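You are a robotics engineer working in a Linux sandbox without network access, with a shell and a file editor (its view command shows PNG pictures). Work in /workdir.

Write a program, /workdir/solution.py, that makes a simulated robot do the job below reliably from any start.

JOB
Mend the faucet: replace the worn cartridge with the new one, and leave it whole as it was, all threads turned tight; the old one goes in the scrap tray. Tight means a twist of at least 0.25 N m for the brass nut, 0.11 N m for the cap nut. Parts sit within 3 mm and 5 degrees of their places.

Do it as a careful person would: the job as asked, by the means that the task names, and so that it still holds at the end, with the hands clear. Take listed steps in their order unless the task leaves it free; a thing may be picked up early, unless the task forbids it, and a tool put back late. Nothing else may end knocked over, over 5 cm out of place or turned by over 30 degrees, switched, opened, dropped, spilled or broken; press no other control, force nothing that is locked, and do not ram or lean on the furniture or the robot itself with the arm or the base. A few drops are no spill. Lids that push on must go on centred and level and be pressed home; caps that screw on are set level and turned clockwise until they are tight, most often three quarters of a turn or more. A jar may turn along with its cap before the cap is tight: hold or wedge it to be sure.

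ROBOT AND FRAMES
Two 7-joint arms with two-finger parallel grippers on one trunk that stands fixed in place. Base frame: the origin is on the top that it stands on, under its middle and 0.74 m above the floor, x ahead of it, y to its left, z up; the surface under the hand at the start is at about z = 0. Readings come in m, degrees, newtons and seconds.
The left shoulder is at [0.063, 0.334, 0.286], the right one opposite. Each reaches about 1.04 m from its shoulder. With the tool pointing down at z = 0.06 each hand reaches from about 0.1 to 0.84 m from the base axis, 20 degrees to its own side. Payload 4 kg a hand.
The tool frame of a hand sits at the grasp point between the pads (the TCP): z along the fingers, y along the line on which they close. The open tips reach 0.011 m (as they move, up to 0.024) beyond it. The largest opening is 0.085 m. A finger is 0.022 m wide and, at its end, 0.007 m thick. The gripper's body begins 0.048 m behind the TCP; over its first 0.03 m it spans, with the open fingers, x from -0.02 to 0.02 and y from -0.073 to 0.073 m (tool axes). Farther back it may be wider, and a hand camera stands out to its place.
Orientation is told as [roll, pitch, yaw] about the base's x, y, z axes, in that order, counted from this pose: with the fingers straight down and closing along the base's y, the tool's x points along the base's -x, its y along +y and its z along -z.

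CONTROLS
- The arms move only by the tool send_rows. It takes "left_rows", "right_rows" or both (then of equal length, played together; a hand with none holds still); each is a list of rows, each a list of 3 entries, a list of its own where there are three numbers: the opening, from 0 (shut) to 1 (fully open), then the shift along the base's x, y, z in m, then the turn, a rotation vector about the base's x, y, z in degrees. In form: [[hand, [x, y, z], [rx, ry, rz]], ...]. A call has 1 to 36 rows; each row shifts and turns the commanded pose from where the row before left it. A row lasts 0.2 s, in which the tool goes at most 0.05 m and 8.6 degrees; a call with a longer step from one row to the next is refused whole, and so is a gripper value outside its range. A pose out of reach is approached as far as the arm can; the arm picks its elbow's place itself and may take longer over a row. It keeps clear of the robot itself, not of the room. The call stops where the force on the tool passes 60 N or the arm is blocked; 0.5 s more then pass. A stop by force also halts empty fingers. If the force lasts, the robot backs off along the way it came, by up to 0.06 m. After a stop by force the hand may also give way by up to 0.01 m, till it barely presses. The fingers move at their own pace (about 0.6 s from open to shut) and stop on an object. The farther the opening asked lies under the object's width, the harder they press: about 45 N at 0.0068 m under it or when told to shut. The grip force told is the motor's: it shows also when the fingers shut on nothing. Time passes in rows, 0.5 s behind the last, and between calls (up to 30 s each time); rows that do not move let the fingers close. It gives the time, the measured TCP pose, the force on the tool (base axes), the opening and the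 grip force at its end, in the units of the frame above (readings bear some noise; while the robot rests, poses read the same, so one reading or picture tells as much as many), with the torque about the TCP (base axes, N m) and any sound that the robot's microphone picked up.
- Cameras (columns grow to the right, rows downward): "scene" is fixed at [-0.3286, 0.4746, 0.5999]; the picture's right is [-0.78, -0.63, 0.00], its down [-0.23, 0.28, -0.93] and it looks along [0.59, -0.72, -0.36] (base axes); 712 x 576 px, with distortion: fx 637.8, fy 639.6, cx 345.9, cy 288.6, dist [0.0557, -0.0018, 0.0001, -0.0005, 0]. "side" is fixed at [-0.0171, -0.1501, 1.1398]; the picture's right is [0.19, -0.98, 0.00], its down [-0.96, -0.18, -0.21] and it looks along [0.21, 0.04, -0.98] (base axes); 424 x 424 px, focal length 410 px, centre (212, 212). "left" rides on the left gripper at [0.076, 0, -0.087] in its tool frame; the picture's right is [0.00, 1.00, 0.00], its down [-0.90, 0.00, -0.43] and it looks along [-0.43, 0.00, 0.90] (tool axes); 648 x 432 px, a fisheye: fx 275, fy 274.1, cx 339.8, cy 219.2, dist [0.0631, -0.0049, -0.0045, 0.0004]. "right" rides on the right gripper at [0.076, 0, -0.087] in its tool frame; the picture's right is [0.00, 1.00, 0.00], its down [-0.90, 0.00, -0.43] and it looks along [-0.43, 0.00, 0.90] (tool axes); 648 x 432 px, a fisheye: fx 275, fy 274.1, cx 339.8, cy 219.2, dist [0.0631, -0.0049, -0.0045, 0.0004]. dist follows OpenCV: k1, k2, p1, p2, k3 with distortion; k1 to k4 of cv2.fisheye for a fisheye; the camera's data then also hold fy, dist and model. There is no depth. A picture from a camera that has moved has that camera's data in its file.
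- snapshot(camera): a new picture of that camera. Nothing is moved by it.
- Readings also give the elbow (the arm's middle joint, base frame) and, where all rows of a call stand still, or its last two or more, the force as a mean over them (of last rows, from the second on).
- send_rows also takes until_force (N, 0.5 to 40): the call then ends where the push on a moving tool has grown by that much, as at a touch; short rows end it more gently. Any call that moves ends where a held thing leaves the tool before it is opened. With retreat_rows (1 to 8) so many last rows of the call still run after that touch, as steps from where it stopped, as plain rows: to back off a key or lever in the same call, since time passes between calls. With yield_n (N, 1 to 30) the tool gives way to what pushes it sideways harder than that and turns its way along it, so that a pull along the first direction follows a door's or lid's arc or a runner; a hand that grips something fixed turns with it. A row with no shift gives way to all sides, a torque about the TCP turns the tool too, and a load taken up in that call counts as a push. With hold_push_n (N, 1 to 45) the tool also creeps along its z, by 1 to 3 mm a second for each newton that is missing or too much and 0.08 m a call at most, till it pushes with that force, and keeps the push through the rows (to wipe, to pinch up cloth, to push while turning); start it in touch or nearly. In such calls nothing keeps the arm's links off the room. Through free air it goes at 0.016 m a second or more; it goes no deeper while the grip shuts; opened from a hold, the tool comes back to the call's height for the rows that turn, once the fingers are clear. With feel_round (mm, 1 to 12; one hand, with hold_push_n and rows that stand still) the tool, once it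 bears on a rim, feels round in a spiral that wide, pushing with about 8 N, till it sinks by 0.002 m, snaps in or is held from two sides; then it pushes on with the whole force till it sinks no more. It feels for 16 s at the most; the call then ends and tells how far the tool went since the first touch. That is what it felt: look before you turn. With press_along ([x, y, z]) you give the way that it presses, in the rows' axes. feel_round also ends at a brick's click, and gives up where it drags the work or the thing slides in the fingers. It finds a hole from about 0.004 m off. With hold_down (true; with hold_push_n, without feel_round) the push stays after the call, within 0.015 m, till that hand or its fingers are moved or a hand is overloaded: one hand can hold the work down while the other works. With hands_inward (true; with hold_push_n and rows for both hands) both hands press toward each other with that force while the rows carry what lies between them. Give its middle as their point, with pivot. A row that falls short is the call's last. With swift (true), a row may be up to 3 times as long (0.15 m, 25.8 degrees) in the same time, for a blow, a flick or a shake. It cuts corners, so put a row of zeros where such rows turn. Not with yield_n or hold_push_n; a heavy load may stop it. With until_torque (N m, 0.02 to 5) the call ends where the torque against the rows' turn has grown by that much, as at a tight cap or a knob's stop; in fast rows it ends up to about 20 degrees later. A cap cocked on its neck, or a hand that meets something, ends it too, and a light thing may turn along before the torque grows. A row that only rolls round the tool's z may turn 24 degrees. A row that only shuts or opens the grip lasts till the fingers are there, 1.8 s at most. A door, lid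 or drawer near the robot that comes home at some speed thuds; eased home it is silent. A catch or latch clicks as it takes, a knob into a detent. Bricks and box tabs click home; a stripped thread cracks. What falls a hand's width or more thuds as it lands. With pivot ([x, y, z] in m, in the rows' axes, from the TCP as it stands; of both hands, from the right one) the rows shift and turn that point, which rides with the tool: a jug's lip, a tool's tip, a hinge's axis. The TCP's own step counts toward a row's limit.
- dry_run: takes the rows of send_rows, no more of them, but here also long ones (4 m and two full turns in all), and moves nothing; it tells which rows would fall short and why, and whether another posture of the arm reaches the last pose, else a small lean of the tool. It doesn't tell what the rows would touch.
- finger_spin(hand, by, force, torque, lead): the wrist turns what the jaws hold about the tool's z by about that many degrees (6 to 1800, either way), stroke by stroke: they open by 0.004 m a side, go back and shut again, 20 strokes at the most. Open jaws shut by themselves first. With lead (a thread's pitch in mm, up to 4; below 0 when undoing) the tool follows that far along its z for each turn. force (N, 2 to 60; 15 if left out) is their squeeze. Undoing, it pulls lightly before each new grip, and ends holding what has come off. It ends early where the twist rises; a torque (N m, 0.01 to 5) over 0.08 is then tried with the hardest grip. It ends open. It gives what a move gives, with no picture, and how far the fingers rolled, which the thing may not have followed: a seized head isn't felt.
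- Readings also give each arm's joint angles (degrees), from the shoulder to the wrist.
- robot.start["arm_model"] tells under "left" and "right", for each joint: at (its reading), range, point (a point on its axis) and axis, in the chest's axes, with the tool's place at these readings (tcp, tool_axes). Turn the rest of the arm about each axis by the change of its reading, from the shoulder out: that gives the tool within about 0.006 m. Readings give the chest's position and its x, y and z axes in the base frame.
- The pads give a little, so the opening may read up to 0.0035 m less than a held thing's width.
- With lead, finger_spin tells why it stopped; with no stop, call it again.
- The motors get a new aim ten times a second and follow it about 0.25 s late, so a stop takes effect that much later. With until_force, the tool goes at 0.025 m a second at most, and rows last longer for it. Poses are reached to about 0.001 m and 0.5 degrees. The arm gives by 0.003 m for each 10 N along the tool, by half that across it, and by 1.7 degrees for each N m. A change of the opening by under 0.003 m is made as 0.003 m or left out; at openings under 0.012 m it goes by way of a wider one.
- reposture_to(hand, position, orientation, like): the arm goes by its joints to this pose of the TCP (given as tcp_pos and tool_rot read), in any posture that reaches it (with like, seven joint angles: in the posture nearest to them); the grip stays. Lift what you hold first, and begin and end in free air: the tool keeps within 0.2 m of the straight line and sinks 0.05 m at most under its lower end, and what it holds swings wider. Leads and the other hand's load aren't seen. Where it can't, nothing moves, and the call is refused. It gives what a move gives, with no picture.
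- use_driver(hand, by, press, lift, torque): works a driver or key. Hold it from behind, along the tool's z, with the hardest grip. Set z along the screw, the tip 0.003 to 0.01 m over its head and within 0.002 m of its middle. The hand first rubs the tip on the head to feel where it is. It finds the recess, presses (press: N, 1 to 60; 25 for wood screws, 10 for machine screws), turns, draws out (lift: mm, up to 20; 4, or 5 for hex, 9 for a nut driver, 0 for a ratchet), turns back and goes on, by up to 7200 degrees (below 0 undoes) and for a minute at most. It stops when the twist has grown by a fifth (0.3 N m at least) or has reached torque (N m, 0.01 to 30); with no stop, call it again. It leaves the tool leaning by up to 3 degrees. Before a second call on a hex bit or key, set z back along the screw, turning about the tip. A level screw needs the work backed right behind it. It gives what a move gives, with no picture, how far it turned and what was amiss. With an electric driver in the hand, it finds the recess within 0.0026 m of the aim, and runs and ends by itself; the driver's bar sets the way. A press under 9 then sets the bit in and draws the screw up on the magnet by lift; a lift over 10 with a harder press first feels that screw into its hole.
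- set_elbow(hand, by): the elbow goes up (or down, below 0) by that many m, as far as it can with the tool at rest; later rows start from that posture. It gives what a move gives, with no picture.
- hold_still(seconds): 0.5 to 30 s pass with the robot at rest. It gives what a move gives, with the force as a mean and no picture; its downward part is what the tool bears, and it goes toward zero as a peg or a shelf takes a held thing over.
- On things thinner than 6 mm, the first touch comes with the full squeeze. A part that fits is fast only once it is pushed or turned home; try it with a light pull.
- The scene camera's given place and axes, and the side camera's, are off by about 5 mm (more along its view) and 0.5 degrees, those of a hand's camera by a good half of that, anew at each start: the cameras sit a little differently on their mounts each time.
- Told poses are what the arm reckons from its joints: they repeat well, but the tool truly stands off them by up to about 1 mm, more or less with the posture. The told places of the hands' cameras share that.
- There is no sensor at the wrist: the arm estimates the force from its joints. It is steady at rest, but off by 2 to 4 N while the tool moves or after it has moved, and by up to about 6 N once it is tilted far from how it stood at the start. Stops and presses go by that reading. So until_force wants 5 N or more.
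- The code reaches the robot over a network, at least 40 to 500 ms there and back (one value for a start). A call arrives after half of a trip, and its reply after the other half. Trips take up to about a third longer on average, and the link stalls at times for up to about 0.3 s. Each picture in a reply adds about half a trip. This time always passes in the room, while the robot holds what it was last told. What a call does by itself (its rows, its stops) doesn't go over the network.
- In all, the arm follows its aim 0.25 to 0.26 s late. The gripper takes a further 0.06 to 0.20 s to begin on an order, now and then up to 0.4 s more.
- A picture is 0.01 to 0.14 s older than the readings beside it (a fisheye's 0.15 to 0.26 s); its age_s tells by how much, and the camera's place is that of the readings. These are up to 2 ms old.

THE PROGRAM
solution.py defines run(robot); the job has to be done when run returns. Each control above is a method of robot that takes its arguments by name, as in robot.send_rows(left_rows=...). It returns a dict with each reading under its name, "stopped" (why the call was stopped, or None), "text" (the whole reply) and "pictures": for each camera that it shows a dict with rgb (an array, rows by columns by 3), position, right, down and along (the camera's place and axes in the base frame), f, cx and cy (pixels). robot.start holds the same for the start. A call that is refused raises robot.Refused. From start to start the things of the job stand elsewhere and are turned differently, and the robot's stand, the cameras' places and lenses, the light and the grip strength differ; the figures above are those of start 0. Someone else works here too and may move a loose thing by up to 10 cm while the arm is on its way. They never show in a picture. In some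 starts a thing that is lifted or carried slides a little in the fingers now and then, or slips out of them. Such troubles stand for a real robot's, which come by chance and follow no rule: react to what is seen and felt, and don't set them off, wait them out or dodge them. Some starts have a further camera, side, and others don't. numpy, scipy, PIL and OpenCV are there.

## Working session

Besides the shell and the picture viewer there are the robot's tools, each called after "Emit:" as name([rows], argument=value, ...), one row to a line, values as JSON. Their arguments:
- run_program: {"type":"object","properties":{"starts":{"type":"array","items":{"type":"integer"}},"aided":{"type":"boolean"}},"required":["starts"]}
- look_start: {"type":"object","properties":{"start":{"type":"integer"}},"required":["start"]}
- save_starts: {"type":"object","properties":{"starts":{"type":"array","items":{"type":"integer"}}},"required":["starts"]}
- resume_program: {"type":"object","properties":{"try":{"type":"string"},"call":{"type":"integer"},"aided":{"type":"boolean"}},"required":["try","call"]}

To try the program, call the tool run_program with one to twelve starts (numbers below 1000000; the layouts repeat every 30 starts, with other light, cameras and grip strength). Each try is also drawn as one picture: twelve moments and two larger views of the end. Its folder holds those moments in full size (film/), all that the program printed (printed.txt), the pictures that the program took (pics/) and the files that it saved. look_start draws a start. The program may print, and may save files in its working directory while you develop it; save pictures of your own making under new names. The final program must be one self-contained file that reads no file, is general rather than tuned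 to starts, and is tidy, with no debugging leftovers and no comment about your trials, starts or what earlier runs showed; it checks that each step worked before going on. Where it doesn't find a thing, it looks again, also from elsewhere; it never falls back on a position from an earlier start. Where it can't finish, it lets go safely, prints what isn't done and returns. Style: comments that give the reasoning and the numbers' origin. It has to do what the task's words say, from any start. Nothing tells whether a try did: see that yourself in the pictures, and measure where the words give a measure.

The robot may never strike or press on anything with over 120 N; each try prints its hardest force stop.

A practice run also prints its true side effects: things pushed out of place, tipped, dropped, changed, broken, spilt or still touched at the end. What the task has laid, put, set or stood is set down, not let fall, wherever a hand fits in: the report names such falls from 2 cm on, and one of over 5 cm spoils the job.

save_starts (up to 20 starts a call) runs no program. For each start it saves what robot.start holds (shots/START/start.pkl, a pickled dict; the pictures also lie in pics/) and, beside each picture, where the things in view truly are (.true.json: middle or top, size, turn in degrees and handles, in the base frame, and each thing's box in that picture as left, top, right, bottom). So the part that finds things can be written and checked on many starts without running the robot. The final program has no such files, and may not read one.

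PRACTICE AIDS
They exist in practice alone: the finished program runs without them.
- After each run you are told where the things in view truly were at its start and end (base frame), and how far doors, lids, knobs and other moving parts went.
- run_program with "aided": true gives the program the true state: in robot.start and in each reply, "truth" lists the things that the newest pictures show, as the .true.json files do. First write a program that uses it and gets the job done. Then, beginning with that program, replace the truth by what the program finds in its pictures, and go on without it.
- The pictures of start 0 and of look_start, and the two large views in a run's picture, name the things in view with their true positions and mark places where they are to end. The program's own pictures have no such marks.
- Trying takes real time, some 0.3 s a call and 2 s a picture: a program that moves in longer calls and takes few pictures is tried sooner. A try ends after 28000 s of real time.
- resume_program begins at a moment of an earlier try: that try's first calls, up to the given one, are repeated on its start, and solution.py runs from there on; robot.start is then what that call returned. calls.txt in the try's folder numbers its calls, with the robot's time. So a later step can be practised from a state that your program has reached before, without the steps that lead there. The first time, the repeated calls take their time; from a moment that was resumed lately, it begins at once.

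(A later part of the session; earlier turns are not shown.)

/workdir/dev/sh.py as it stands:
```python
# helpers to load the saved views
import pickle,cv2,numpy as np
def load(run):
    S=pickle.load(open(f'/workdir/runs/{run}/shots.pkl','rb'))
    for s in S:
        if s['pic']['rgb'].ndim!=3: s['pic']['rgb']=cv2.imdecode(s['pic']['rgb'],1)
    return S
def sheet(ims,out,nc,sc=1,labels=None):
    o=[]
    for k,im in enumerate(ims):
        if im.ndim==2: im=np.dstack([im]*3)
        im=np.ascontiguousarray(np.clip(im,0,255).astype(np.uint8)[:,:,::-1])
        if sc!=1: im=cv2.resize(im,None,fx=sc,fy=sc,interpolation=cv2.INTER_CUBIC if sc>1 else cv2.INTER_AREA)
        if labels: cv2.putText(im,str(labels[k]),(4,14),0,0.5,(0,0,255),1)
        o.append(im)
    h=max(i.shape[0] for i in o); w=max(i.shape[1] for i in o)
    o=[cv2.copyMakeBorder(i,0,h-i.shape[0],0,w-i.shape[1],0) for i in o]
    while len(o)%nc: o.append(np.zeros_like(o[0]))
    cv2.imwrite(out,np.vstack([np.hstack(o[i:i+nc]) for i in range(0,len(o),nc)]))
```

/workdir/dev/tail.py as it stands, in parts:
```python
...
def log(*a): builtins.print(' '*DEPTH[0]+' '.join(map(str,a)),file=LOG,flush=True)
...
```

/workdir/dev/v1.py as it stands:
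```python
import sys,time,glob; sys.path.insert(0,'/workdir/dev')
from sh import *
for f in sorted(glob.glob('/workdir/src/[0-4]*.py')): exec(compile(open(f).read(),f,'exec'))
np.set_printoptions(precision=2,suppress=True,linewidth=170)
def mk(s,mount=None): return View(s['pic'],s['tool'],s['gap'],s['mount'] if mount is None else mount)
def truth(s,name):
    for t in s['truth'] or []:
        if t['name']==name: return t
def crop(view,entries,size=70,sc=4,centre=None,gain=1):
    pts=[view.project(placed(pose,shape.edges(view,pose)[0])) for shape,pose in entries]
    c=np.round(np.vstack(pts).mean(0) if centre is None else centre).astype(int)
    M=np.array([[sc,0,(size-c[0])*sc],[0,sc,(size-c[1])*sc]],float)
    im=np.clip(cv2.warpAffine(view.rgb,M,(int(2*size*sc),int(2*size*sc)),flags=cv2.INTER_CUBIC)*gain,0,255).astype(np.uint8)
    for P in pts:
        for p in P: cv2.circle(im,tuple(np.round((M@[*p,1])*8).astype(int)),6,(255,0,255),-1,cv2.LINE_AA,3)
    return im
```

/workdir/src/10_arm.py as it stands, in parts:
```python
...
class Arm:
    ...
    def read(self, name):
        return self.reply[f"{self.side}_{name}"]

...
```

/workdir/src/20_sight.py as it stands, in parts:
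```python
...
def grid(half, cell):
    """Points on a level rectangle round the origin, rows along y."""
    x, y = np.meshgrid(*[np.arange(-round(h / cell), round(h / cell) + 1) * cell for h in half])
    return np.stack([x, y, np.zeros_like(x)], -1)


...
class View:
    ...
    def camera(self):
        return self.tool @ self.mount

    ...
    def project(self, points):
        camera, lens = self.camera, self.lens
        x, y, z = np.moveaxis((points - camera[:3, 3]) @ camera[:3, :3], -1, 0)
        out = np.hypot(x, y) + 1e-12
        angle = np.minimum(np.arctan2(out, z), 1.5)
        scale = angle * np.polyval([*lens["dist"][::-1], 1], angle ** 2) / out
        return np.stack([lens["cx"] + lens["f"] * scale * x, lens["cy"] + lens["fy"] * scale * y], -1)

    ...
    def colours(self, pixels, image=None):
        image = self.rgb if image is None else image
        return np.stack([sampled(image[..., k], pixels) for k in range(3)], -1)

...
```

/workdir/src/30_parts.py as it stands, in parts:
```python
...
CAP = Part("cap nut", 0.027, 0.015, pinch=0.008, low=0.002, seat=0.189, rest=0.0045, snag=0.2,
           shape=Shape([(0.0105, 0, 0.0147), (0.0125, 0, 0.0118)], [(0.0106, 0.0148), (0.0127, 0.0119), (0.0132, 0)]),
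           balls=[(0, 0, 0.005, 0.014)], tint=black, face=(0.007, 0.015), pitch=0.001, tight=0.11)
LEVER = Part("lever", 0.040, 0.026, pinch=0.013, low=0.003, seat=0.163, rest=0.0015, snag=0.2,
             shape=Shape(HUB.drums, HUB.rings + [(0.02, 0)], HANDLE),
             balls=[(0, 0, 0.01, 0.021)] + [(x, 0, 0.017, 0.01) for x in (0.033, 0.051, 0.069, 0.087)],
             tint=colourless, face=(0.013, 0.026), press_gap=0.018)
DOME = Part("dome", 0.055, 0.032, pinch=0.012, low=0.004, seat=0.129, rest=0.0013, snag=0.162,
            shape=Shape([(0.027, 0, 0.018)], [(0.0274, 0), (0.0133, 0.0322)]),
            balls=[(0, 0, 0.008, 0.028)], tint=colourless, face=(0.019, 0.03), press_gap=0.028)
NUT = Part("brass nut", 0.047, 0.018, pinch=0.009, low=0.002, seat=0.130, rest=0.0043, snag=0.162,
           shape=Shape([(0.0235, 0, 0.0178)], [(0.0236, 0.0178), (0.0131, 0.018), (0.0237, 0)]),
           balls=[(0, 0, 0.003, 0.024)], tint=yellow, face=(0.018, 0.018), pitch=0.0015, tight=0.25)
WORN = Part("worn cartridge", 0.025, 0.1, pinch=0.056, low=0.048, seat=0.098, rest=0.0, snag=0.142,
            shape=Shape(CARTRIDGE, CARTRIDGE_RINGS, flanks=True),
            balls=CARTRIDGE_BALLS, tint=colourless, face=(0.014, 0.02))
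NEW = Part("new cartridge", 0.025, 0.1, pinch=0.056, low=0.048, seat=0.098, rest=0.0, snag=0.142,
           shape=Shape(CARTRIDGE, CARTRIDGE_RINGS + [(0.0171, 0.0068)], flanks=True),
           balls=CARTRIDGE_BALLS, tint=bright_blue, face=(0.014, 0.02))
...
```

Emit:
run_program(starts=[0,2,3,5,7,8,9,11,12,13,17,19], aided=true)

```text
start 0: the program ran to its end; ended at 571 s after 331 calls; force stops 0; side effects: mf worn was dropped, not set down; mf lever was dropped, not set down; mf nut was dropped, not set down; picture: runs/015_start0/film.png
truly, at the start (base frame, m): new cartridge middle [0.089, -0.229, 0.05], turned 107.0 degrees; trim dome middle [0.275, -0.2, 0.145], turned -90.0 degrees; faucet lever middle [0.275, -0.162, 0.176], turned -90.0 degrees; cap nut middle [0.275, -0.2, 0.197], turned -90.0 degrees; scrap top [0.376, -0.348, 0.004], turned -123.0 degrees; leaflet middle [0.554, -0.003, 0.133], turned -79.0 degrees; scrap tray middle [0.376, -0.348, 0.016], turned -123.0 degrees
truly, at the end (base frame, m): new cartridge middle [0.42, -0.65, 0.05], turned -13.0 degrees; brass nut middle [0.398, -0.541, 0.009], turned -78.0 degrees; trim dome middle [0.294, -0.543, 0.016], turned -178.0 degrees; faucet lever middle [0.382, -0.449, 0.01], turned 172.0 degrees; cap nut middle [0.215, 0.07, 0.014], turned -57.0 degrees; worn cartridge middle [0.227, -0.687, 0.018], turned 171.0 degrees; scrap top [0.376, -0.345, 0.004], turned -122.0 degrees; supply hose carton middle [0.65, -0.47, 0.038], turned -85.0 degrees; scrap tray middle [0.376, -0.345, 0.016], turned -122.0 degrees
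t=571 wall=1781 cap m1 z0.20 d19 tilt 0 z0.008 | cap m0 z0.24 d39 tilt 90 z0.014 | lev m0 z0.25 d74 tilt 11 z0.010 | lev TROUBLE the hand can't get at it | dom m0 z0.25 d32 tilt 0 z0.016 | dom m1 z0.19 d26 tilt 0 z0.016 | dom TROUBLE it is nowhere to be seen | bra m1 z0.21 d56 tilt 0 z0.009 | bra m1 z0.19 d15 tilt 0 z0.009 | wor m0 z0.25 d57 tilt 90 z0.018 | new TROUBLE the right arm was stopped: the pose is out of reach

start 2: the program ran to its end; ended at 309 s after 134 calls; force stops 0; side effects: mf worn was dropped, not set down; mf cartridge was dropped, not set down; mf nut was dropped, not set down; mf lever was dropped, not set down; picture: runs/015_start2/film.png
truly, at the start (base frame, m): new cartridge middle [0.457, -0.095, 0.05], turned 6.0 degrees; trim dome middle [0.325, -0.1, 0.145], turned -90.0 degrees; faucet lever middle [0.325, -0.062, 0.176], turned -90.0 degrees; cap nut middle [0.325, -0.1, 0.197], turned -90.0 degrees; scrap top [0.357, -0.332, 0.004], turned -91.0 degrees; scrap tray middle [0.357, -0.332, 0.016], turned -91.0 degrees
truly, at the end (base frame, m): 
t=309 wall=1033 cap GONE | lev GONE | dom GONE | bra GONE | wor GONE | new GONE

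start 3: the program ran to its end; ended at 566 s after 237 calls; force stops 0; side effects: mf worn was dropped, not set down; picture: runs/015_start3/film.png
truly, at the start (base frame, m): new cartridge middle [0.166, -0.375, 0.05], turned 156.0 degrees; trim dome middle [0.225, -0.15, 0.145], turned -90.0 degrees; faucet lever middle [0.225, -0.112, 0.176], turned -90.0 degrees; cap nut middle [0.225, -0.15, 0.197], turned -90.0 degrees; scrap top [0.402, -0.3, 0.004], turned -86.0 degrees; leaflet middle [0.533, 0.112, 0.133], turned -101.0 degrees; supply hose carton middle [0.6, -0.42, 0.038], turned -85.0 degrees; scrap tray middle [0.402, -0.3, 0.016], turned -86.0 degrees
truly, at the end (base frame, m): new cartridge middle [0.255, 0.066, 0.018], turned -86.0 degrees; brass nut middle [0.427, -0.648, 0.009], turned -120.0 degrees; trim dome middle [0.278, -0.47, 0.016], turned 12.0 degrees; faucet lever middle [0.309, 0.156, 0.01], turned 32.0 degrees; cap nut middle [0.435, 0.14, 0.015], turned -132.0 degrees; worn cartridge middle [0.415, -0.138, 0.018], turned 115.0 degrees; scrap top [0.402, -0.3, 0.004], turned -86.0 degrees; leaflet middle [0.533, 0.112, 0.133], turned -101.0 degrees
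t=565 wall=1748 cap GONE | lev m1 z0.16 d35 tilt 11 z0.010 | lev m0 z0.25 d25 tilt 11 z0.010 | dom m1 z0.23 d1 tilt 0 z0.016 | dom m1 z0.17 d94 tilt 180 z0.016 | bra m1 z0.15 d9 tilt 0 z0.009 | bra m1 z0.21 d47 tilt 0 z0.009 | wor m1 z0.21 d50 tilt 90 z0.018 | new m1 z0.17 d65 tilt 90 z0.018

start 5: the program ran to its end; ended at 431 s after 218 calls; force stops 0; side effects: none; picture: runs/015_start5/film.png
truly, at the start (base frame, m): new cartridge middle [0.283, -0.001, 0.05], turned 162.0 degrees; trim dome middle [0.325, 0.1, 0.145], turned -90.0 degrees; faucet lever middle [0.325, 0.138, 0.176], turned -90.0 degrees; cap nut middle [0.325, 0.1, 0.197], turned -90.0 degrees; scrap top [0.326, -0.153, 0.004], turned -79.0 degrees; leaflet middle [0.628, 0.248, 0.133], turned -85.0 degrees; scrap tray middle [0.326, -0.153, 0.016], turned -79.0 degrees
truly, at the end (base frame, m): new cartridge middle [0.193, 0.077, 0.018], turned -175.0 degrees; brass nut middle [0.353, -0.036, 0.009], turned -130.0 degrees; trim dome middle [0.469, -0.028, 0.016], turned -67.0 degrees; faucet lever middle [0.458, -0.186, 0.016], turned 94.0 degrees; cap nut middle [0.478, -0.177, 0.008], turned 71.0 degrees; worn cartridge middle [0.361, -0.302, 0.018], turned -145.0 degrees; scrap top [0.326, -0.153, 0.004], turned -79.0 degrees; scrap tray middle [0.326, -0.153, 0.016], turned -79.0 degrees
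t=431 wall=1412 cap m0 z0.24 d13 tilt 0 z0.008 | cap GONE | lev m1 z0.16 d106 tilt 90 z0.016 | dom m1 z0.21 d18 tilt 0 z0.016 | dom TROUBLE the hand can't get at it | bra m1 z0.18 d97 tilt 180 z0.009 | wor m1 z0.16 d56 tilt 90 z0.018 | new m1 z0.23 d107 tilt 90 z0.018

start 7: the program ran to its end; ended at 413 s after 207 calls; force stops 0; side effects: mf worn was dropped, not set down; picture: runs/015_start7/film.png
truly, at the start (base frame, m): new cartridge middle [0.217, -0.103, 0.05], turned 168.0 degrees; trim dome middle [0.325, -0.1, 0.145], turned -90.0 degrees; faucet lever middle [0.325, -0.062, 0.176], turned -90.0 degrees; cap nut middle [0.325, -0.1, 0.197], turned -90.0 degrees; scrap top [0.319, -0.324, 0.004], turned -156.0 degrees; leaflet middle [0.62, 0.212, 0.133], turned -90.0 degrees; scrap tray middle [0.319, -0.324, 0.016], turned -156.0 degrees
truly, at the end (base frame, m): new cartridge middle [0.626, -0.14, 0.018], turned 73.0 degrees; brass nut middle [0.374, -0.419, 0.009], turned 62.0 degrees; trim dome middle [0.463, -0.101, 0.016], turned -82.0 degrees; faucet lever middle [0.421, -0.341, 0.013], turned 70.0 degrees; cap nut middle [0.491, -0.205, 0.008], turned -48.0 degrees; worn cartridge middle [0.289, 0.123, 0.018], turned 29.0 degrees; scrap top [0.309, -0.326, 0.004], turned -157.0 degrees; supply hose carton middle [0.7, -0.37, 0.038], turned -85.0 degrees; leaflet middle [0.62, 0.212, 0.133], turned -90.0 degrees; scrap tray middle [0.309, -0.326, 0.016], turned -157.0 degrees
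t=413 wall=1375 cap m1 z0.24 d35 tilt 0 z0.008 | cap m1 z0.16 d37 tilt 0 z0.008 | lev m1 z0.16 d64 tilt 180 z0.013 | dom m0 z0.25 d166 tilt 0 z0.016 | dom m0 z0.25 d19 tilt 0 z0.016 | bra m0 z0.24 d110 tilt 180 z0.009 | wor m0 z0.24 d51 tilt 90 z0.018 | new m1 z0.15 d69 tilt 90 z0.018

start 8: the program ran to its end; ended at 458 s after 230 calls; force stops 0; side effects: mf worn was dropped, not set down; mf cartridge was dropped, not set down; mf nut was dropped, not set down; mf lever was dropped, not set down; picture: runs/015_start8/film.png
truly, at the start (base frame, m): new cartridge middle [0.404, -0.218, 0.05], turned 168.0 degrees; trim dome middle [0.275, -0.25, 0.145], turned -90.0 degrees; faucet lever middle [0.275, -0.212, 0.176], turned -90.0 degrees; cap nut middle [0.275, -0.25, 0.197], turned -90.0 degrees; scrap top [0.296, -0.548, 0.004], turned -65.0 degrees; leaflet middle [0.546, 0.057, 0.133], turned -92.0 degrees; scrap tray middle [0.296, -0.548, 0.016], turned -65.0 degrees
truly, at the end (base frame, m): new cartridge middle [0.436, -0.218, 0.018], turned 1.0 degrees; brass nut middle [0.189, -0.655, 0.009], turned -136.0 degrees; trim dome middle [0.495, -0.422, 0.016], turned 37.0 degrees; faucet lever middle [0.188, 0.112, 0.016], turned -31.0 degrees; cap nut middle [0.371, -0.411, 0.008], turned -50.0 degrees; worn cartridge middle [0.309, -0.545, 0.022], turned -171.0 degrees; scrap top [0.293, -0.546, 0.004], turned -66.0 degrees; leaflet middle [0.546, 0.057, 0.133], turned -92.0 degrees; supply hose carton middle [0.65, -0.52, 0.038], turned -85.0 degrees; scrap tray middle [0.293, -0.546, 0.016], turned -66.0 degrees
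t=457 wall=1464 cap m1 z0.17 d1 tilt 0 z0.008 | cap m0 z0.24 d42 tilt 0 z0.008 | lev m1 z0.24 d81 tilt 90 z0.016 | dom m1 z0.19 d0 tilt 0 z0.016 | dom m1 z0.21 d101 tilt 180 z0.016 | bra m0 z0.24 d14 tilt 0 z0.009 | bra m1 z0.16 d15 tilt 0 z0.009 | wor m0 z0.24 d146 tilt 90 z0.022 | new m0 z0.24 d52 tilt 90 z0.018

start 9: the program ran to its end; ended at 348 s after 159 calls; force stops 0; side effects: mf worn was dropped, not set down; mf cartridge was dropped, not set down; mf lever was dropped, not set down; mf nut was dropped, not set down; picture: runs/015_start9/film.png
truly, at the start (base frame, m): new cartridge middle [0.261, -0.366, 0.05], turned 79.0 degrees; trim dome middle [0.275, -0.25, 0.145], turned -90.0 degrees; faucet lever middle [0.275, -0.212, 0.176], turned -90.0 degrees; cap nut middle [0.275, -0.25, 0.197], turned -90.0 degrees; scrap top [0.316, -0.524, 0.004], turned -87.0 degrees; leaflet middle [0.544, -0.034, 0.133], turned -86.0 degrees; scrap tray middle [0.316, -0.524, 0.016], turned -87.0 degrees
truly, at the end (base frame, m): 
t=348 wall=1155 cap m0 z0.24 d27 tilt 180 z0.008 | lev m0 z0.25 d86 tilt 0 z0.013 | lev m0 z0.24 d36 tilt 0 z0.013 | dom GONE | bra GONE | wor GONE | new GONE

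start 11: the program ran to its end; ended at 393 s after 196 calls; force stops 0; side effects: none; picture: runs/015_start11/film.png
truly, at the start (base frame, m): new cartridge middle [0.413, -0.01, 0.05], turned -175.0 degrees; trim dome middle [0.325, 0.0, 0.145], turned -90.0 degrees; faucet lever middle [0.325, 0.038, 0.176], turned -90.0 degrees; cap nut middle [0.325, 0.0, 0.197], turned -90.0 degrees; scrap top [0.211, -0.197, 0.004], turned -108.0 degrees
truly, at the end (base frame, m): 
t=392 wall=1351 cap m1 z0.22 d20 tilt 0 z0.008 | cap m0 z0.25 d46 tilt 0 z0.008 | lev m1 z0.16 d104 tilt 90 z0.016 | dom m0 z0.25 d197 tilt 142 z0.027 | bra m0 z0.24 d19 tilt 0 z0.009 | bra TROUBLE it slipped out of the fingers | wor GONE | new m0 z0.25 d183 tilt 90 z0.018

start 12: the program ran to its end; ended at 357 s after 169 calls; force stops 0; side effects: mf worn was dropped, not set down; mf nut was dropped, not set down; picture: runs/015_start12/film.png
truly, at the start (base frame, m): new cartridge middle [0.207, 0.079, 0.05], turned -161.0 degrees; trim dome middle [0.325, 0.1, 0.145], turned -90.0 degrees; faucet lever middle [0.325, 0.138, 0.176], turned -90.0 degrees; cap nut middle [0.325, 0.1, 0.197], turned -90.0 degrees; scrap top [0.267, -0.193, 0.004], turned -96.0 degrees; scrap tray middle [0.267, -0.193, 0.016], turned -96.0 degrees
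truly, at the end (base frame, m): new cartridge middle [0.196, -0.099, 0.018], turned 169.0 degrees; brass nut middle [0.459, -0.207, 0.009], turned -58.0 degrees; trim dome middle [0.248, -0.227, 0.02], turned 30.0 degrees; faucet lever middle [0.181, 0.179, 0.013], turned 78.0 degrees; cap nut middle [0.403, -0.008, 0.008], turned -146.0 degrees; worn cartridge middle [0.362, -0.121, 0.017], turned -30.0 degrees; scrap top [0.264, -0.194, 0.004], turned -94.0 degrees; scrap tray middle [0.264, -0.194, 0.016], turned -94.0 degrees
t=357 wall=1240 cap m0 z0.24 d43 tilt 180 z0.008 | lev TROUBLE it slipped out of the fingers | dom m0 z0.25 d163 tilt 180 z0.020 | bra m0 z0.24 d18 tilt 0 z0.009 | bra m1 z0.23 d19 tilt 0 z0.009 | wor m0 z0.24 d198 tilt 90 z0.017 | new m1 z0.16 d70 tilt 90 z0.018

start 13: the program ran to its end; ended at 340 s after 151 calls; force stops 0; side effects: mf worn was dropped, not set down; picture: runs/015_start13/film.png
truly, at the start (base frame, m): new cartridge middle [0.21, -0.087, 0.05], turned 109.0 degrees; trim dome middle [0.275, 0.05, 0.145], turned -90.0 degrees; faucet lever middle [0.275, 0.088, 0.176], turned -90.0 degrees; cap nut middle [0.275, 0.05, 0.197], turned -90.0 degrees; scrap top [0.439, -0.119, 0.004], turned -70.0 degrees; leaflet middle [0.592, 0.222, 0.133], turned -104.0 degrees
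truly, at the end (base frame, m): new cartridge middle [0.2, -0.213, 0.018], turned 150.0 degrees; brass nut middle [0.407, -0.283, 0.017], turned -57.0 degrees; trim dome middle [0.517, -0.268, 0.016], turned 162.0 degrees; faucet lever middle [0.415, -0.226, 0.016], turned -145.0 degrees; cap nut middle [0.436, -0.288, 0.008], turned 82.0 degrees; worn cartridge middle [0.27, -0.24, 0.018], turned 150.0 degrees; scrap top [0.439, -0.118, 0.004], turned -70.0 degrees; scrap tray middle [0.439, -0.118, 0.016], turned -70.0 degrees
t=340 wall=1107 cap GONE | lev GONE | dom GONE | bra m0 z0.24 d17 tilt 21 z0.017 | wor m1 z0.19 d117 tilt 90 z0.018 | new m0 z0.25 d152 tilt 90 z0.018

start 17: the program ran to its end; ended at 456 s after 206 calls; force stops 0; side effects: mf worn was dropped, not set down; mf cartridge was dropped, not set down; mf lever was dropped, not set down; mf nut was dropped, not set down; picture: runs/015_start17/film.png
truly, at the start (base frame, m): new cartridge middle [0.28, -0.317, 0.05], turned -168.0 degrees; trim dome middle [0.325, -0.1, 0.145], turned -90.0 degrees; faucet lever middle [0.325, -0.062, 0.176], turned -90.0 degrees; cap nut middle [0.325, -0.1, 0.197], turned -90.0 degrees; scrap top [0.5, -0.31, 0.004], turned -61.0 degrees; scrap tray middle [0.5, -0.31, 0.016], turned -61.0 degrees
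truly, at the end (base frame, m): new cartridge middle [0.239, -0.194, 0.018], turned -104.0 degrees; brass nut middle [0.497, -0.023, 0.009], turned -71.0 degrees; trim dome middle [0.307, 0.223, 0.016], turned -9.0 degrees; faucet lever middle [0.345, -0.409, 0.013], turned -19.0 degrees; cap nut middle [0.536, -0.16, 0.008], turned 86.0 degrees; worn cartridge middle [0.58, -0.603, 0.018], turned -114.0 degrees; scrap top [0.5, -0.31, 0.004], turned -61.0 degrees; scrap tray middle [0.5, -0.31, 0.016], turned -61.0 degrees
t=456 wall=1389 cap m0 z0.24 d50 tilt 180 z0.008 | lev m1 z0.18 d52 tilt 11 z0.010 | lev m1 z0.17 d56 tilt 180 z0.013 | dom m0 z0.24 d65 tilt 180 z0.016 | bra m1 z0.17 d31 tilt 0 z0.009 | bra m0 z0.25 d17 tilt 0 z0.009 | wor m1 z0.20 d122 tilt 90 z0.018 | new m1 z0.23 d146 tilt 90 z0.018

start 19: the program ran to its end; ended at 446 s after 236 calls; force stops 0; side effects: mf cartridge on the floor; mf worn was dropped, not set down; mf lever was dropped, not set down; mf cartridge was dropped, not set down; mf nut was dropped, not set down; picture: runs/015_start19/film.png
truly, at the start (base frame, m): new cartridge middle [0.175, 0.028, 0.05], turned -162.0 degrees; trim dome middle [0.325, 0.1, 0.145], turned -90.0 degrees; faucet lever middle [0.325, 0.138, 0.176], turned -90.0 degrees; cap nut middle [0.325, 0.1, 0.197], turned -90.0 degrees; scrap top [0.473, -0.135, 0.004], turned -109.0 degrees; scrap tray middle [0.473, -0.135, 0.016], turned -109.0 degrees
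truly, at the end (base frame, m): new cartridge middle [-0.222, 0.001, -0.722], turned -120.0 degrees; brass nut middle [0.268, -0.611, 0.024], turned -161.0 degrees; trim dome middle [0.392, -0.25, 0.016], turned -138.0 degrees; faucet lever middle [0.545, -0.064, 0.013], turned 142.0 degrees; cap nut middle [0.339, -0.082, 0.014], turned 20.0 degrees; worn cartridge middle [0.356, -0.32, 0.018], turned -95.0 degrees; scrap top [0.472, -0.141, 0.004], turned -112.0 degrees; scrap tray middle [0.472, -0.141, 0.016], turned -112.0 degrees
t=446 wall=1419 cap m0 z0.24 d22 tilt 90 z0.014 | lev m1 z0.21 d26 tilt 11 z0.010 | lev m1 z0.16 d106 tilt 180 z0.013 | dom m1 z0.15 d11 tilt 0 z0.016 | dom m0 z0.24 d20 tilt 0 z0.016 | bra m0 z0.24 d346 tilt 90 z0.024 | wor m1 z0.18 d6 tilt 0 z0.050 | wor m1 z0.23 d114 tilt 90 z0.018 | new m0 z0.24 d413 tilt 90 z-0.722
```

```bash
cd /workdir; python - <<'E'
exec(open('dev/v1.py').read())
ims=[];lab=[]
for n,ks in ((2,(10,12,14)),(13,(10,12,14))):
    S=load(f'015_start{n}')
    for k in ks: ims.append(S[k]['pic']['rgb']); lab.append(f'{n} {k} {S[k]["part"]}')
sheet(ims,'tmp/a.png',3,0.75,lab)
E
awk '/CARRY/{c++} c==1' runs/015_start2/log.txt | sed 's/, /,/g; s/ e \[[^]]*\]//; s/ Tz [^ ]*//' | cut -c1-170 | head -14
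```

```text
CARRY
 t 119.6 [324.9,-99.8,240.7] [0.0,-0.1,3.9] F [1.7,0.8,0.8] op 0.0268 g 30.7 j [15,12,-31,108,7,62,135] 
 t 122.4 [359.6,-470.6,244.8] [0.0,-0.1,-57.1] F [0.6,1.3,-2.2] op 0.0268 g 30.0 j [-27,7,-2,111,0,62,148] 
 SHOT 9
 find_in_hand cap nut d [-0.4,0.0,-1.6] [0.0,-0.3,-0.0] share 0.75 [359.6,-471.2,220.8] yaw -45.1 tilt 0.4 TRUE [0.359,-0.471] yaw -86.0 tilt 0 z [0.221,0.237] (0.1s)
t 123.5 [359.9,-470.5,237.8] [0.0,-0.1,-57.0] F [0.6,1.7,-0.2] op 0.0268 g 31.1 j [-27,8,-2,112,0,60,148] 
t 125.2 [359.8,-470.4,177.7] [0.0,-0.1,-57.0] F [1.3,0.9,1.4] op 0.0329 g 0.0 j [-27,13,-2,118,1,48,148]  heard: thud
t 127.8 [359.8,-470.4,177.8] [0.0,-0.1,-57.0] F [1.3,0.8,1.5] op 0.0329 g 0.1 j [-27,13,-2,118,1,48,148] 
t 129.2 [359.6,-470.2,245.2] [0.0,-0.2,-57.0] F [-0.9,1.1,-1.1] op 0.0851 g 0.1 j [-27,7,-2,111,0,62,148] 
t 130.4 [360.4,-469.5,329.8] [0.1,-0.2,-57.0] F [1.0,1.6,-1.0] op 0.0851 g 0.1 j [-27,3,-2,99,0,78,148] 
SHOT 10
TAKE lever
 TAKE_OFF lever
  t 133.5 [324.7,-99.3,244.3] [0.0,-0.1,-89.8] F [-1.7,-0.5,-0.2] op 0.0604 g 0.2 j [20,12,-25,107,6,63,43] 
```

View /workdir/tmp/a.png

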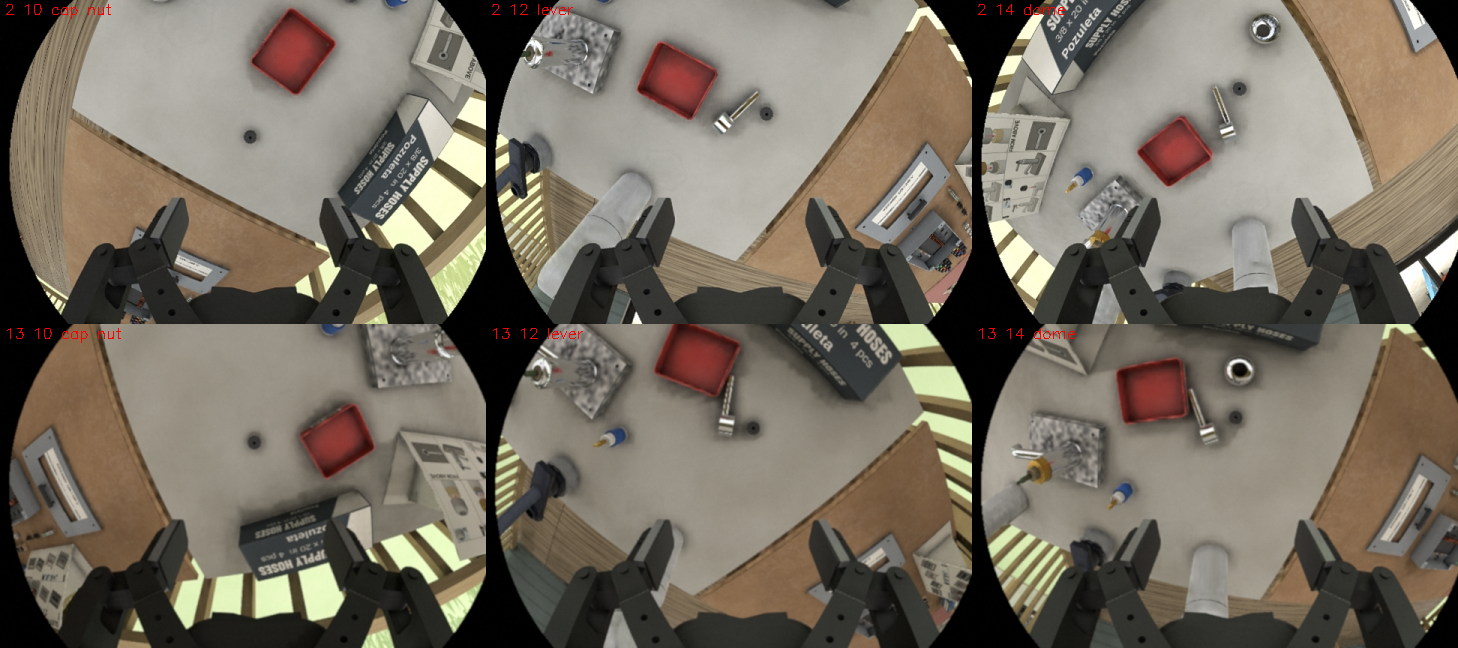

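```bash
cd /workdir; for n in 0 5; do grep -n "DROP\|SEARCH\|find_standing.*share 0\.[1-9]\|SHOT" runs/015_start$n/log.txt | sed "s/{.*'centre'/centre/; s/'size.*'yaw/yaw/; s/, /,/g; s/ (.*//" | cut -c1-150 | awk '/DROP lever/{f=1} /DROP brass/{f=0} f' | grep -v "^[0-9]*: *SHOT" | head -24; echo; done
```

```text
139:DROP lever 0 0.25 centre: [0.382,-0.449,0.01],yaw': 172.0,'tilt': 11,'foot_top_z': [-0.014,0.033]}
140:SEARCH lever
145: find_standing lever [343.5,-442.4,3.8] yaw -7.4 tilt 11.0 share 0.74 TRUE [0.382,-0.449] yaw 172.0 tilt 11 z [-0.014,0.033]
146: find_standing lever [337.4,-263.9,33.8] yaw -28.7 tilt 11.0 share 0.43 TRUE [0.382,-0.449] yaw 172.0 tilt 11 z [-0.014,0.033]
150: find_standing lever [343.5,-442.6,3.8] yaw -8.0 tilt 11.0 share 0.80 TRUE [0.382,-0.449] yaw 172.0 tilt 11 z [-0.014,0.033]
175:DROP dome 0 0.25 centre: [0.329,-0.509,0.016],yaw': -176.0,'tilt': 0,'foot_top_z': [0.0,0.032]}
176:SEARCH dome
181: find_standing dome [331.9,-509.1,0.0] yaw -0.0 tilt 0.0 share 0.47 TRUE [0.329,-0.509] yaw -176.0 tilt 0 z [0.0,0.032]
182: find_standing dome [329.6,-243.2,30.0] yaw 0.0 tilt 0.0 share 0.45 TRUE [0.329,-0.509] yaw -176.0 tilt 0 z [0.0,0.032]
186: find_standing dome [328.1,-507.8,0.0] yaw -0.0 tilt 0.0 share 0.54 TRUE [0.329,-0.509] yaw -176.0 tilt 0 z [0.0,0.032]
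193: find_standing dome [329.4,-508.5,0.0] yaw 0.0 tilt 0.0 share 0.56 TRUE [0.329,-0.509] yaw -176.0 tilt 0 z [0.0,0.032]
199: find_standing dome [329.4,-508.9,0.0] yaw 0.0 tilt 0.0 share 0.81 TRUE [0.329,-0.509] yaw -176.0 tilt 0 z [0.0,0.032]
218:DROP dome 1 0.19 centre: [0.294,-0.543,0.016],yaw': -178.0,'tilt': 0,'foot_top_z': [0.0,0.032]}
219:SEARCH dome
224: find_standing dome [296.7,-542.1,0.0] yaw -0.0 tilt 0.0 share 0.50 TRUE [0.294,-0.543] yaw -178.0 tilt 0 z [0.0,0.032]
225: find_standing dome [326.2,-243.1,30.0] yaw 0.0 tilt 0.0 share 0.46 TRUE [0.294,-0.543] yaw -178.0 tilt 0 z [0.0,0.032]
229: find_standing dome [293.5,-541.8,0.0] yaw -0.0 tilt 0.0 share 0.44 TRUE [0.294,-0.543] yaw -178.0 tilt 0 z [0.0,0.032]
234: find_standing dome [422.0,-455.6,0.0] yaw -0.0 tilt 0.0 share 0.30 TRUE [0.294,-0.543] yaw -178.0 tilt 0 z [0.0,0.032]
235: find_standing dome [231.9,-242.8,30.0] yaw 0.0 tilt 0.0 share 0.36 TRUE [0.294,-0.543] yaw -178.0 tilt 0 z [0.0,0.032]
239: find_standing dome [205.9,-238.4,0.0] yaw -0.0 tilt 0.0 share 0.26 TRUE [0.294,-0.543] yaw -178.0 tilt 0 z [0.0,0.032]
240: find_standing dome [231.3,-240.9,30.0] yaw 0.0 tilt 0.0 share 0.32 TRUE [0.294,-0.543] yaw -178.0 tilt 0 z [0.0,0.032]
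244: find_standing dome [435.8,-323.4,0.0] yaw -0.0 tilt 0.0 share 0.29 TRUE [0.294,-0.543] yaw -178.0 tilt 0 z [0.0,0.032]
245: find_standing dome [323.5,-182.3,30.0] yaw 0.0 tilt 0.0 share 0.39 TRUE [0.294,-0.543] yaw -178.0 tilt 0 z [0.0,0.032]
249: find_standing dome [347.8,-207.8,0.0] yaw -0.0 tilt 0.0 share 0.23 TRUE [0.294,-0.543] yaw -178.0 tilt 0 z [0.0,0.032]

119:DROP lever 1 0.16 centre: [0.458,-0.186,0.016],yaw': 94.0,'tilt': 90,'foot_top_z': [-0.011,0.042]}
144:DROP dome 1 0.21 centre: [0.468,-0.028,0.016],yaw': -67.0,'tilt': 0,'foot_top_z': [0.0,0.032]}
145:SEARCH dome
149: find_standing dome [459.1,-32.2,0.0] yaw 0.0 tilt 0.0 share 0.50 TRUE [0.468,-0.028] yaw -67.0 tilt 0 z [0.0,0.032]
150: find_standing dome [261.6,123.3,30.0] yaw 0.0 tilt 0.0 share 0.49 TRUE [0.468,-0.028] yaw -67.0 tilt 0 z [0.0,0.032]
153: find_standing dome [461.8,-26.1,0.0] yaw 0.0 tilt 0.0 share 0.41 TRUE [0.468,-0.028] yaw -67.0 tilt 0 z [0.0,0.032]
157: find_standing dome [457.6,-144.5,0.0] yaw -0.0 tilt 0.0 share 0.44 TRUE [0.468,-0.028] yaw -67.0 tilt 0 z [0.0,0.032]
158: find_standing dome [383.8,42.8,30.0] yaw -0.0 tilt 0.0 share 0.39 TRUE [0.468,-0.028] yaw -67.0 tilt 0 z [0.0,0.032]
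161: find_standing dome [456.4,-153.2,0.0] yaw -0.0 tilt 0.0 share 0.38 TRUE [0.468,-0.028] yaw -67.0 tilt 0 z [0.0,0.032]
165: find_standing dome [272.5,-9.3,0.0] yaw 0.0 tilt 0.0 share 0.42 TRUE [0.468,-0.028] yaw -67.0 tilt 0 z [0.0,0.032]
166: find_standing dome [304.2,94.6,30.0] yaw -0.0 tilt 0.0 share 0.48 TRUE [0.468,-0.028] yaw -67.0 tilt 0 z [0.0,0.032]
171: find_standing dome [297.2,107.8,30.0] yaw 0.0 tilt 0.0 share 0.35 TRUE [0.468,-0.028] yaw -67.0 tilt 0 z [0.0,0.032]
174: find_standing dome [474.3,-174.9,0.0] yaw 0.0 tilt 0.0 share 0.58 TRUE [0.468,-0.028] yaw -67.0 tilt 0 z [0.0,0.032]
175: find_standing dome [374.9,28.8,30.0] yaw -0.0 tilt 0.0 share 0.40 TRUE [0.468,-0.028] yaw -67.0 tilt 0 z [0.0,0.032]
178: find_standing dome [483.3,-176.8,0.0] yaw 0.0 tilt 0.0 share 0.45 TRUE [0.468,-0.028] yaw -67.0 tilt 0 z [0.0,0.032]
183: find_standing dome [374.0,-197.9,0.0] yaw -0.0 tilt 0.0 share 0.32 TRUE [0.468,-0.028] yaw -67.0 tilt 0 z [0.0,0.032]
188: find_standing dome [305.4,-760.5,0.0] yaw -0.0 tilt 0.0 share 0.45 TRUE [0.468,-0.028] yaw -67.0 tilt 0 z [0.0,0.032]
195: find_standing dome [308.1,-787.8,0.0] yaw 0.0 tilt 0.0 share 0.25 TRUE [0.468,-0.028] yaw -67.0 tilt 0 z [0.0,0.032]
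202: find_standing dome [355.9,-96.9,0.0] yaw 0.0 tilt 0.0 share 0.32 TRUE [0.468,-0.028] yaw -67.0 tilt 0 z [0.0,0.032]
203: find_standing dome [369.9,28.1,30.0] yaw -0.0 tilt 0.0 share 0.35 TRUE [0.468,-0.028] yaw -67.0 tilt 0 z [0.0,0.032]
206: find_standing dome [394.7,43.8,0.0] yaw 0.0 tilt 0.0 share 0.32 TRUE [0.468,-0.028] yaw -67.0 tilt 0 z [0.0,0.032]
207: find_standing dome [366.0,46.6,30.0] yaw -0.0 tilt 0.0 share 0.35 TRUE [0.468,-0.028] yaw -67.0 tilt 0 z [0.0,0.032]
210: find_standing dome [494.8,-40.7,0.0] yaw 0.0 tilt 0.0 share 0.39 TRUE [0.468,-0.028] yaw -67.0 tilt 0 z [0.0,0.032]
211: find_standing dome [359.5,102.4,30.0] yaw 0.0 tilt 0.0 share 0.47 TRUE [0.468,-0.028] yaw -67.0 tilt 0 z [0.0,0.032]
```

```bash
cd /workdir; cat >> dev/v1.py <<'E'
import re,ast
TNS={'cap nut':CAP,'lever':LEVER,'dome':DOME,'brass nut':NUT,'worn cartridge':WORN,'new cartridge':NEW}
def drops(runs):
    """(run, part name, truth dict, [shot indices])"""
    out=[]
    for d in runs:
        L=open(f'/workdir/runs/{d}/log.txt').read().splitlines(); last=None
        for i,l in enumerate(L):
            s=l.strip()
            if s.startswith('SHOT'): last=int(s.split()[1])
            if s.startswith('DROP'):
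                name=re.match(r'DROP (.*?) \d',s)[1]; t=ast.literal_eval(s[s.index('{'):]); ks=[last]
                for m in L[i+1:]:
                    m=m.strip()
                    if m.startswith('SHOT'): ks.append(int(m.split()[1]))
                    if m.startswith('TAKE') or len(ks)>=3: break
                out.append((d,name,t,ks))
    return out
R15=[f'015_start{n}' for n in (0,2,3,5,7,8,9,11,12,13,17,19)]
E
python - <<'E'
exec(open('dev/v1.py').read())
D=drops(R15); C={}
for name in ('cap nut','lever','dome','brass nut'):
    ims=[];lab=[]
    for d,n,t,ks in D:
        if n!=name or (t['tilt']<15 and name!='dome'): continue
        if d not in C: C[d]=load(d)
        if len(ks)<3: continue
        k=ks[2]; v=mk(C[d][k]); c=np.round(v.project(np.array(t['centre'])))
        sz=45 if name=='lever' else 32
        M=np.array([[1,0,sz-c[0]],[0,1,sz-c[1]]])*(96/sz)
        ims.append(cv2.warpAffine(v.rgb,M,(192,192),flags=cv2.INTER_CUBIC)); lab.append('%s t%d'%(d[9:],t['tilt']))
    sheet(ims,f'tmp/f_{name[:3]}.png',8,1,lab)
A=[cv2.imread(f'tmp/f_{n}.png') for n in ('cap','lev','dom','bra')]
cv2.imwrite('tmp/a.png',np.vstack(A))
E
```

```text
(no output)
```

View /workdir/tmp/a.png

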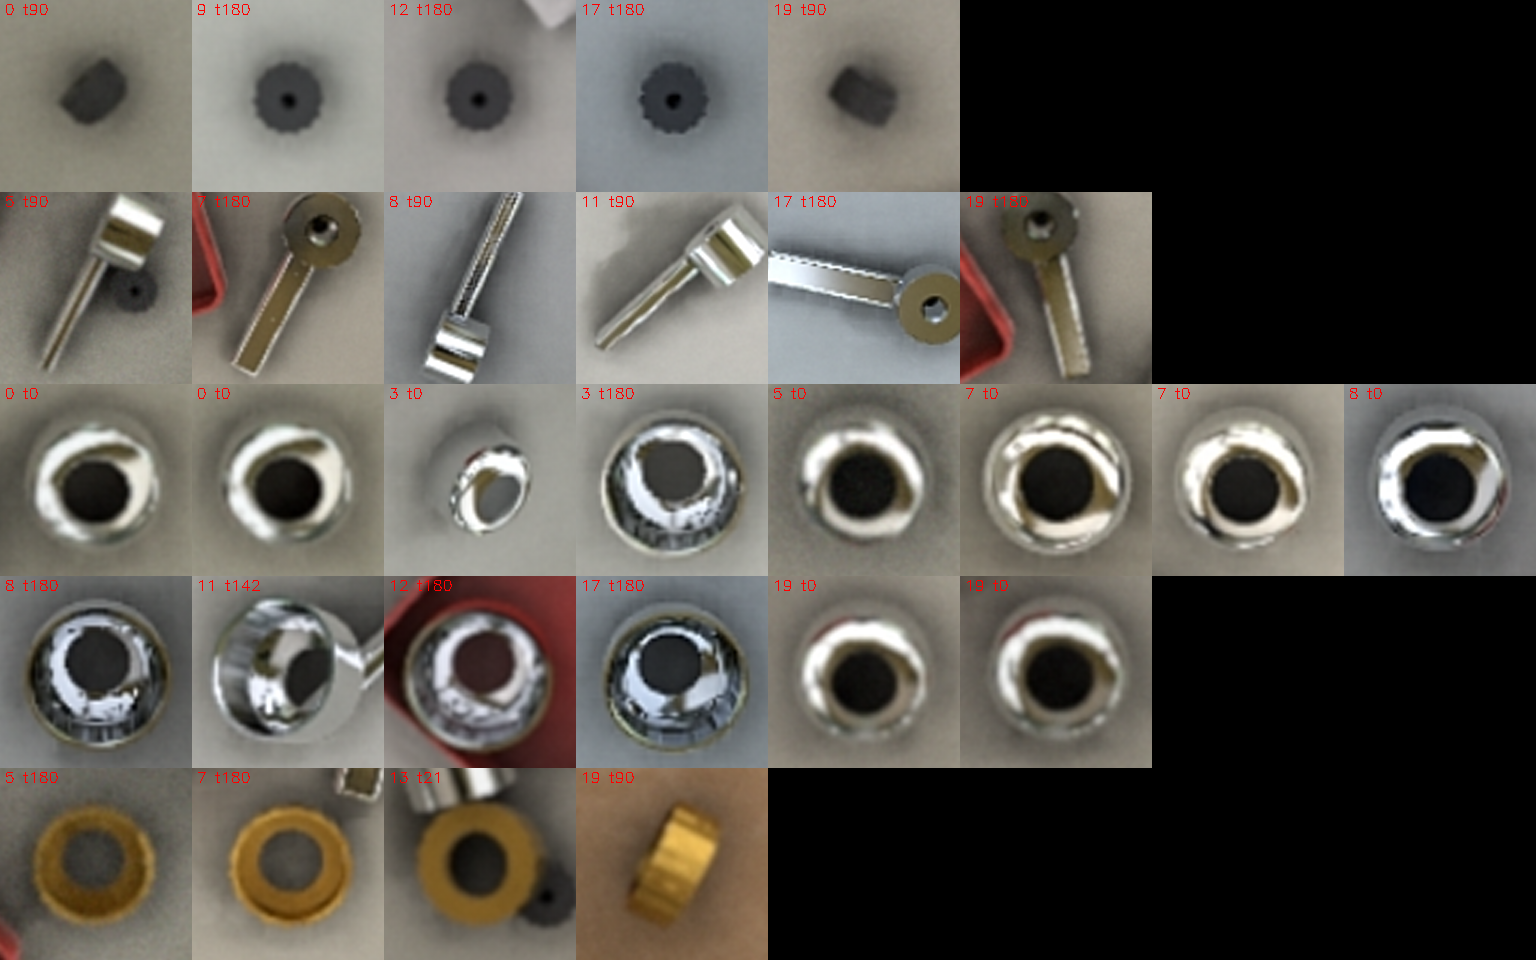

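```bash
cd /workdir; mkdir -p bak; cp -r src bak/src_014; python - <<'E'
exec(open('dev/v1.py').read())
D=drops(R15); C={}
ims=[];lab=[]
for d,n,t,ks in D:
    if (d[9:],n) in (('7','brass nut'),('5','brass nut'),('19','brass nut'),('17','cap nut'),('19','cap nut'),('17','lever'),('7','lever'),('11','lever'),('5','lever'),('17','dome'),('7','worn cartridge'),('12','new cartridge')) and t['tilt']>15:
        if d not in C: C[d]=load(d)
        k=ks[1]; v=mk(C[d][k]); c=v.project(np.array(t['centre']))
        # rectify at the centre's height: 8 px per mm
        half=0.06 if n in('lever','worn cartridge','new cartridge') else 0.03
        z=t['centre'][2]*(2 if t['tilt']>170 else 1)
        P=grid((half,half),half/190)+[*t['centre'][:2],z]
        im=v.colours(v.project(P))[::-1]*1.25
        for r in range(0,381,int(round(0.01/(half/190)))): im[r,::4]=(255,0,0); im[::4,r]=(255,0,0)
        ims.append(im); lab.append('%s %s yaw%d cam%s'%(d[9:],n[:4],t['yaw'],np.round((v.camera[:2,3]-t['centre'][:2])*1e3).astype(int)))
sheet(ims,'tmp/a.png',4,1,lab)
E
```

```text
(no output)
```

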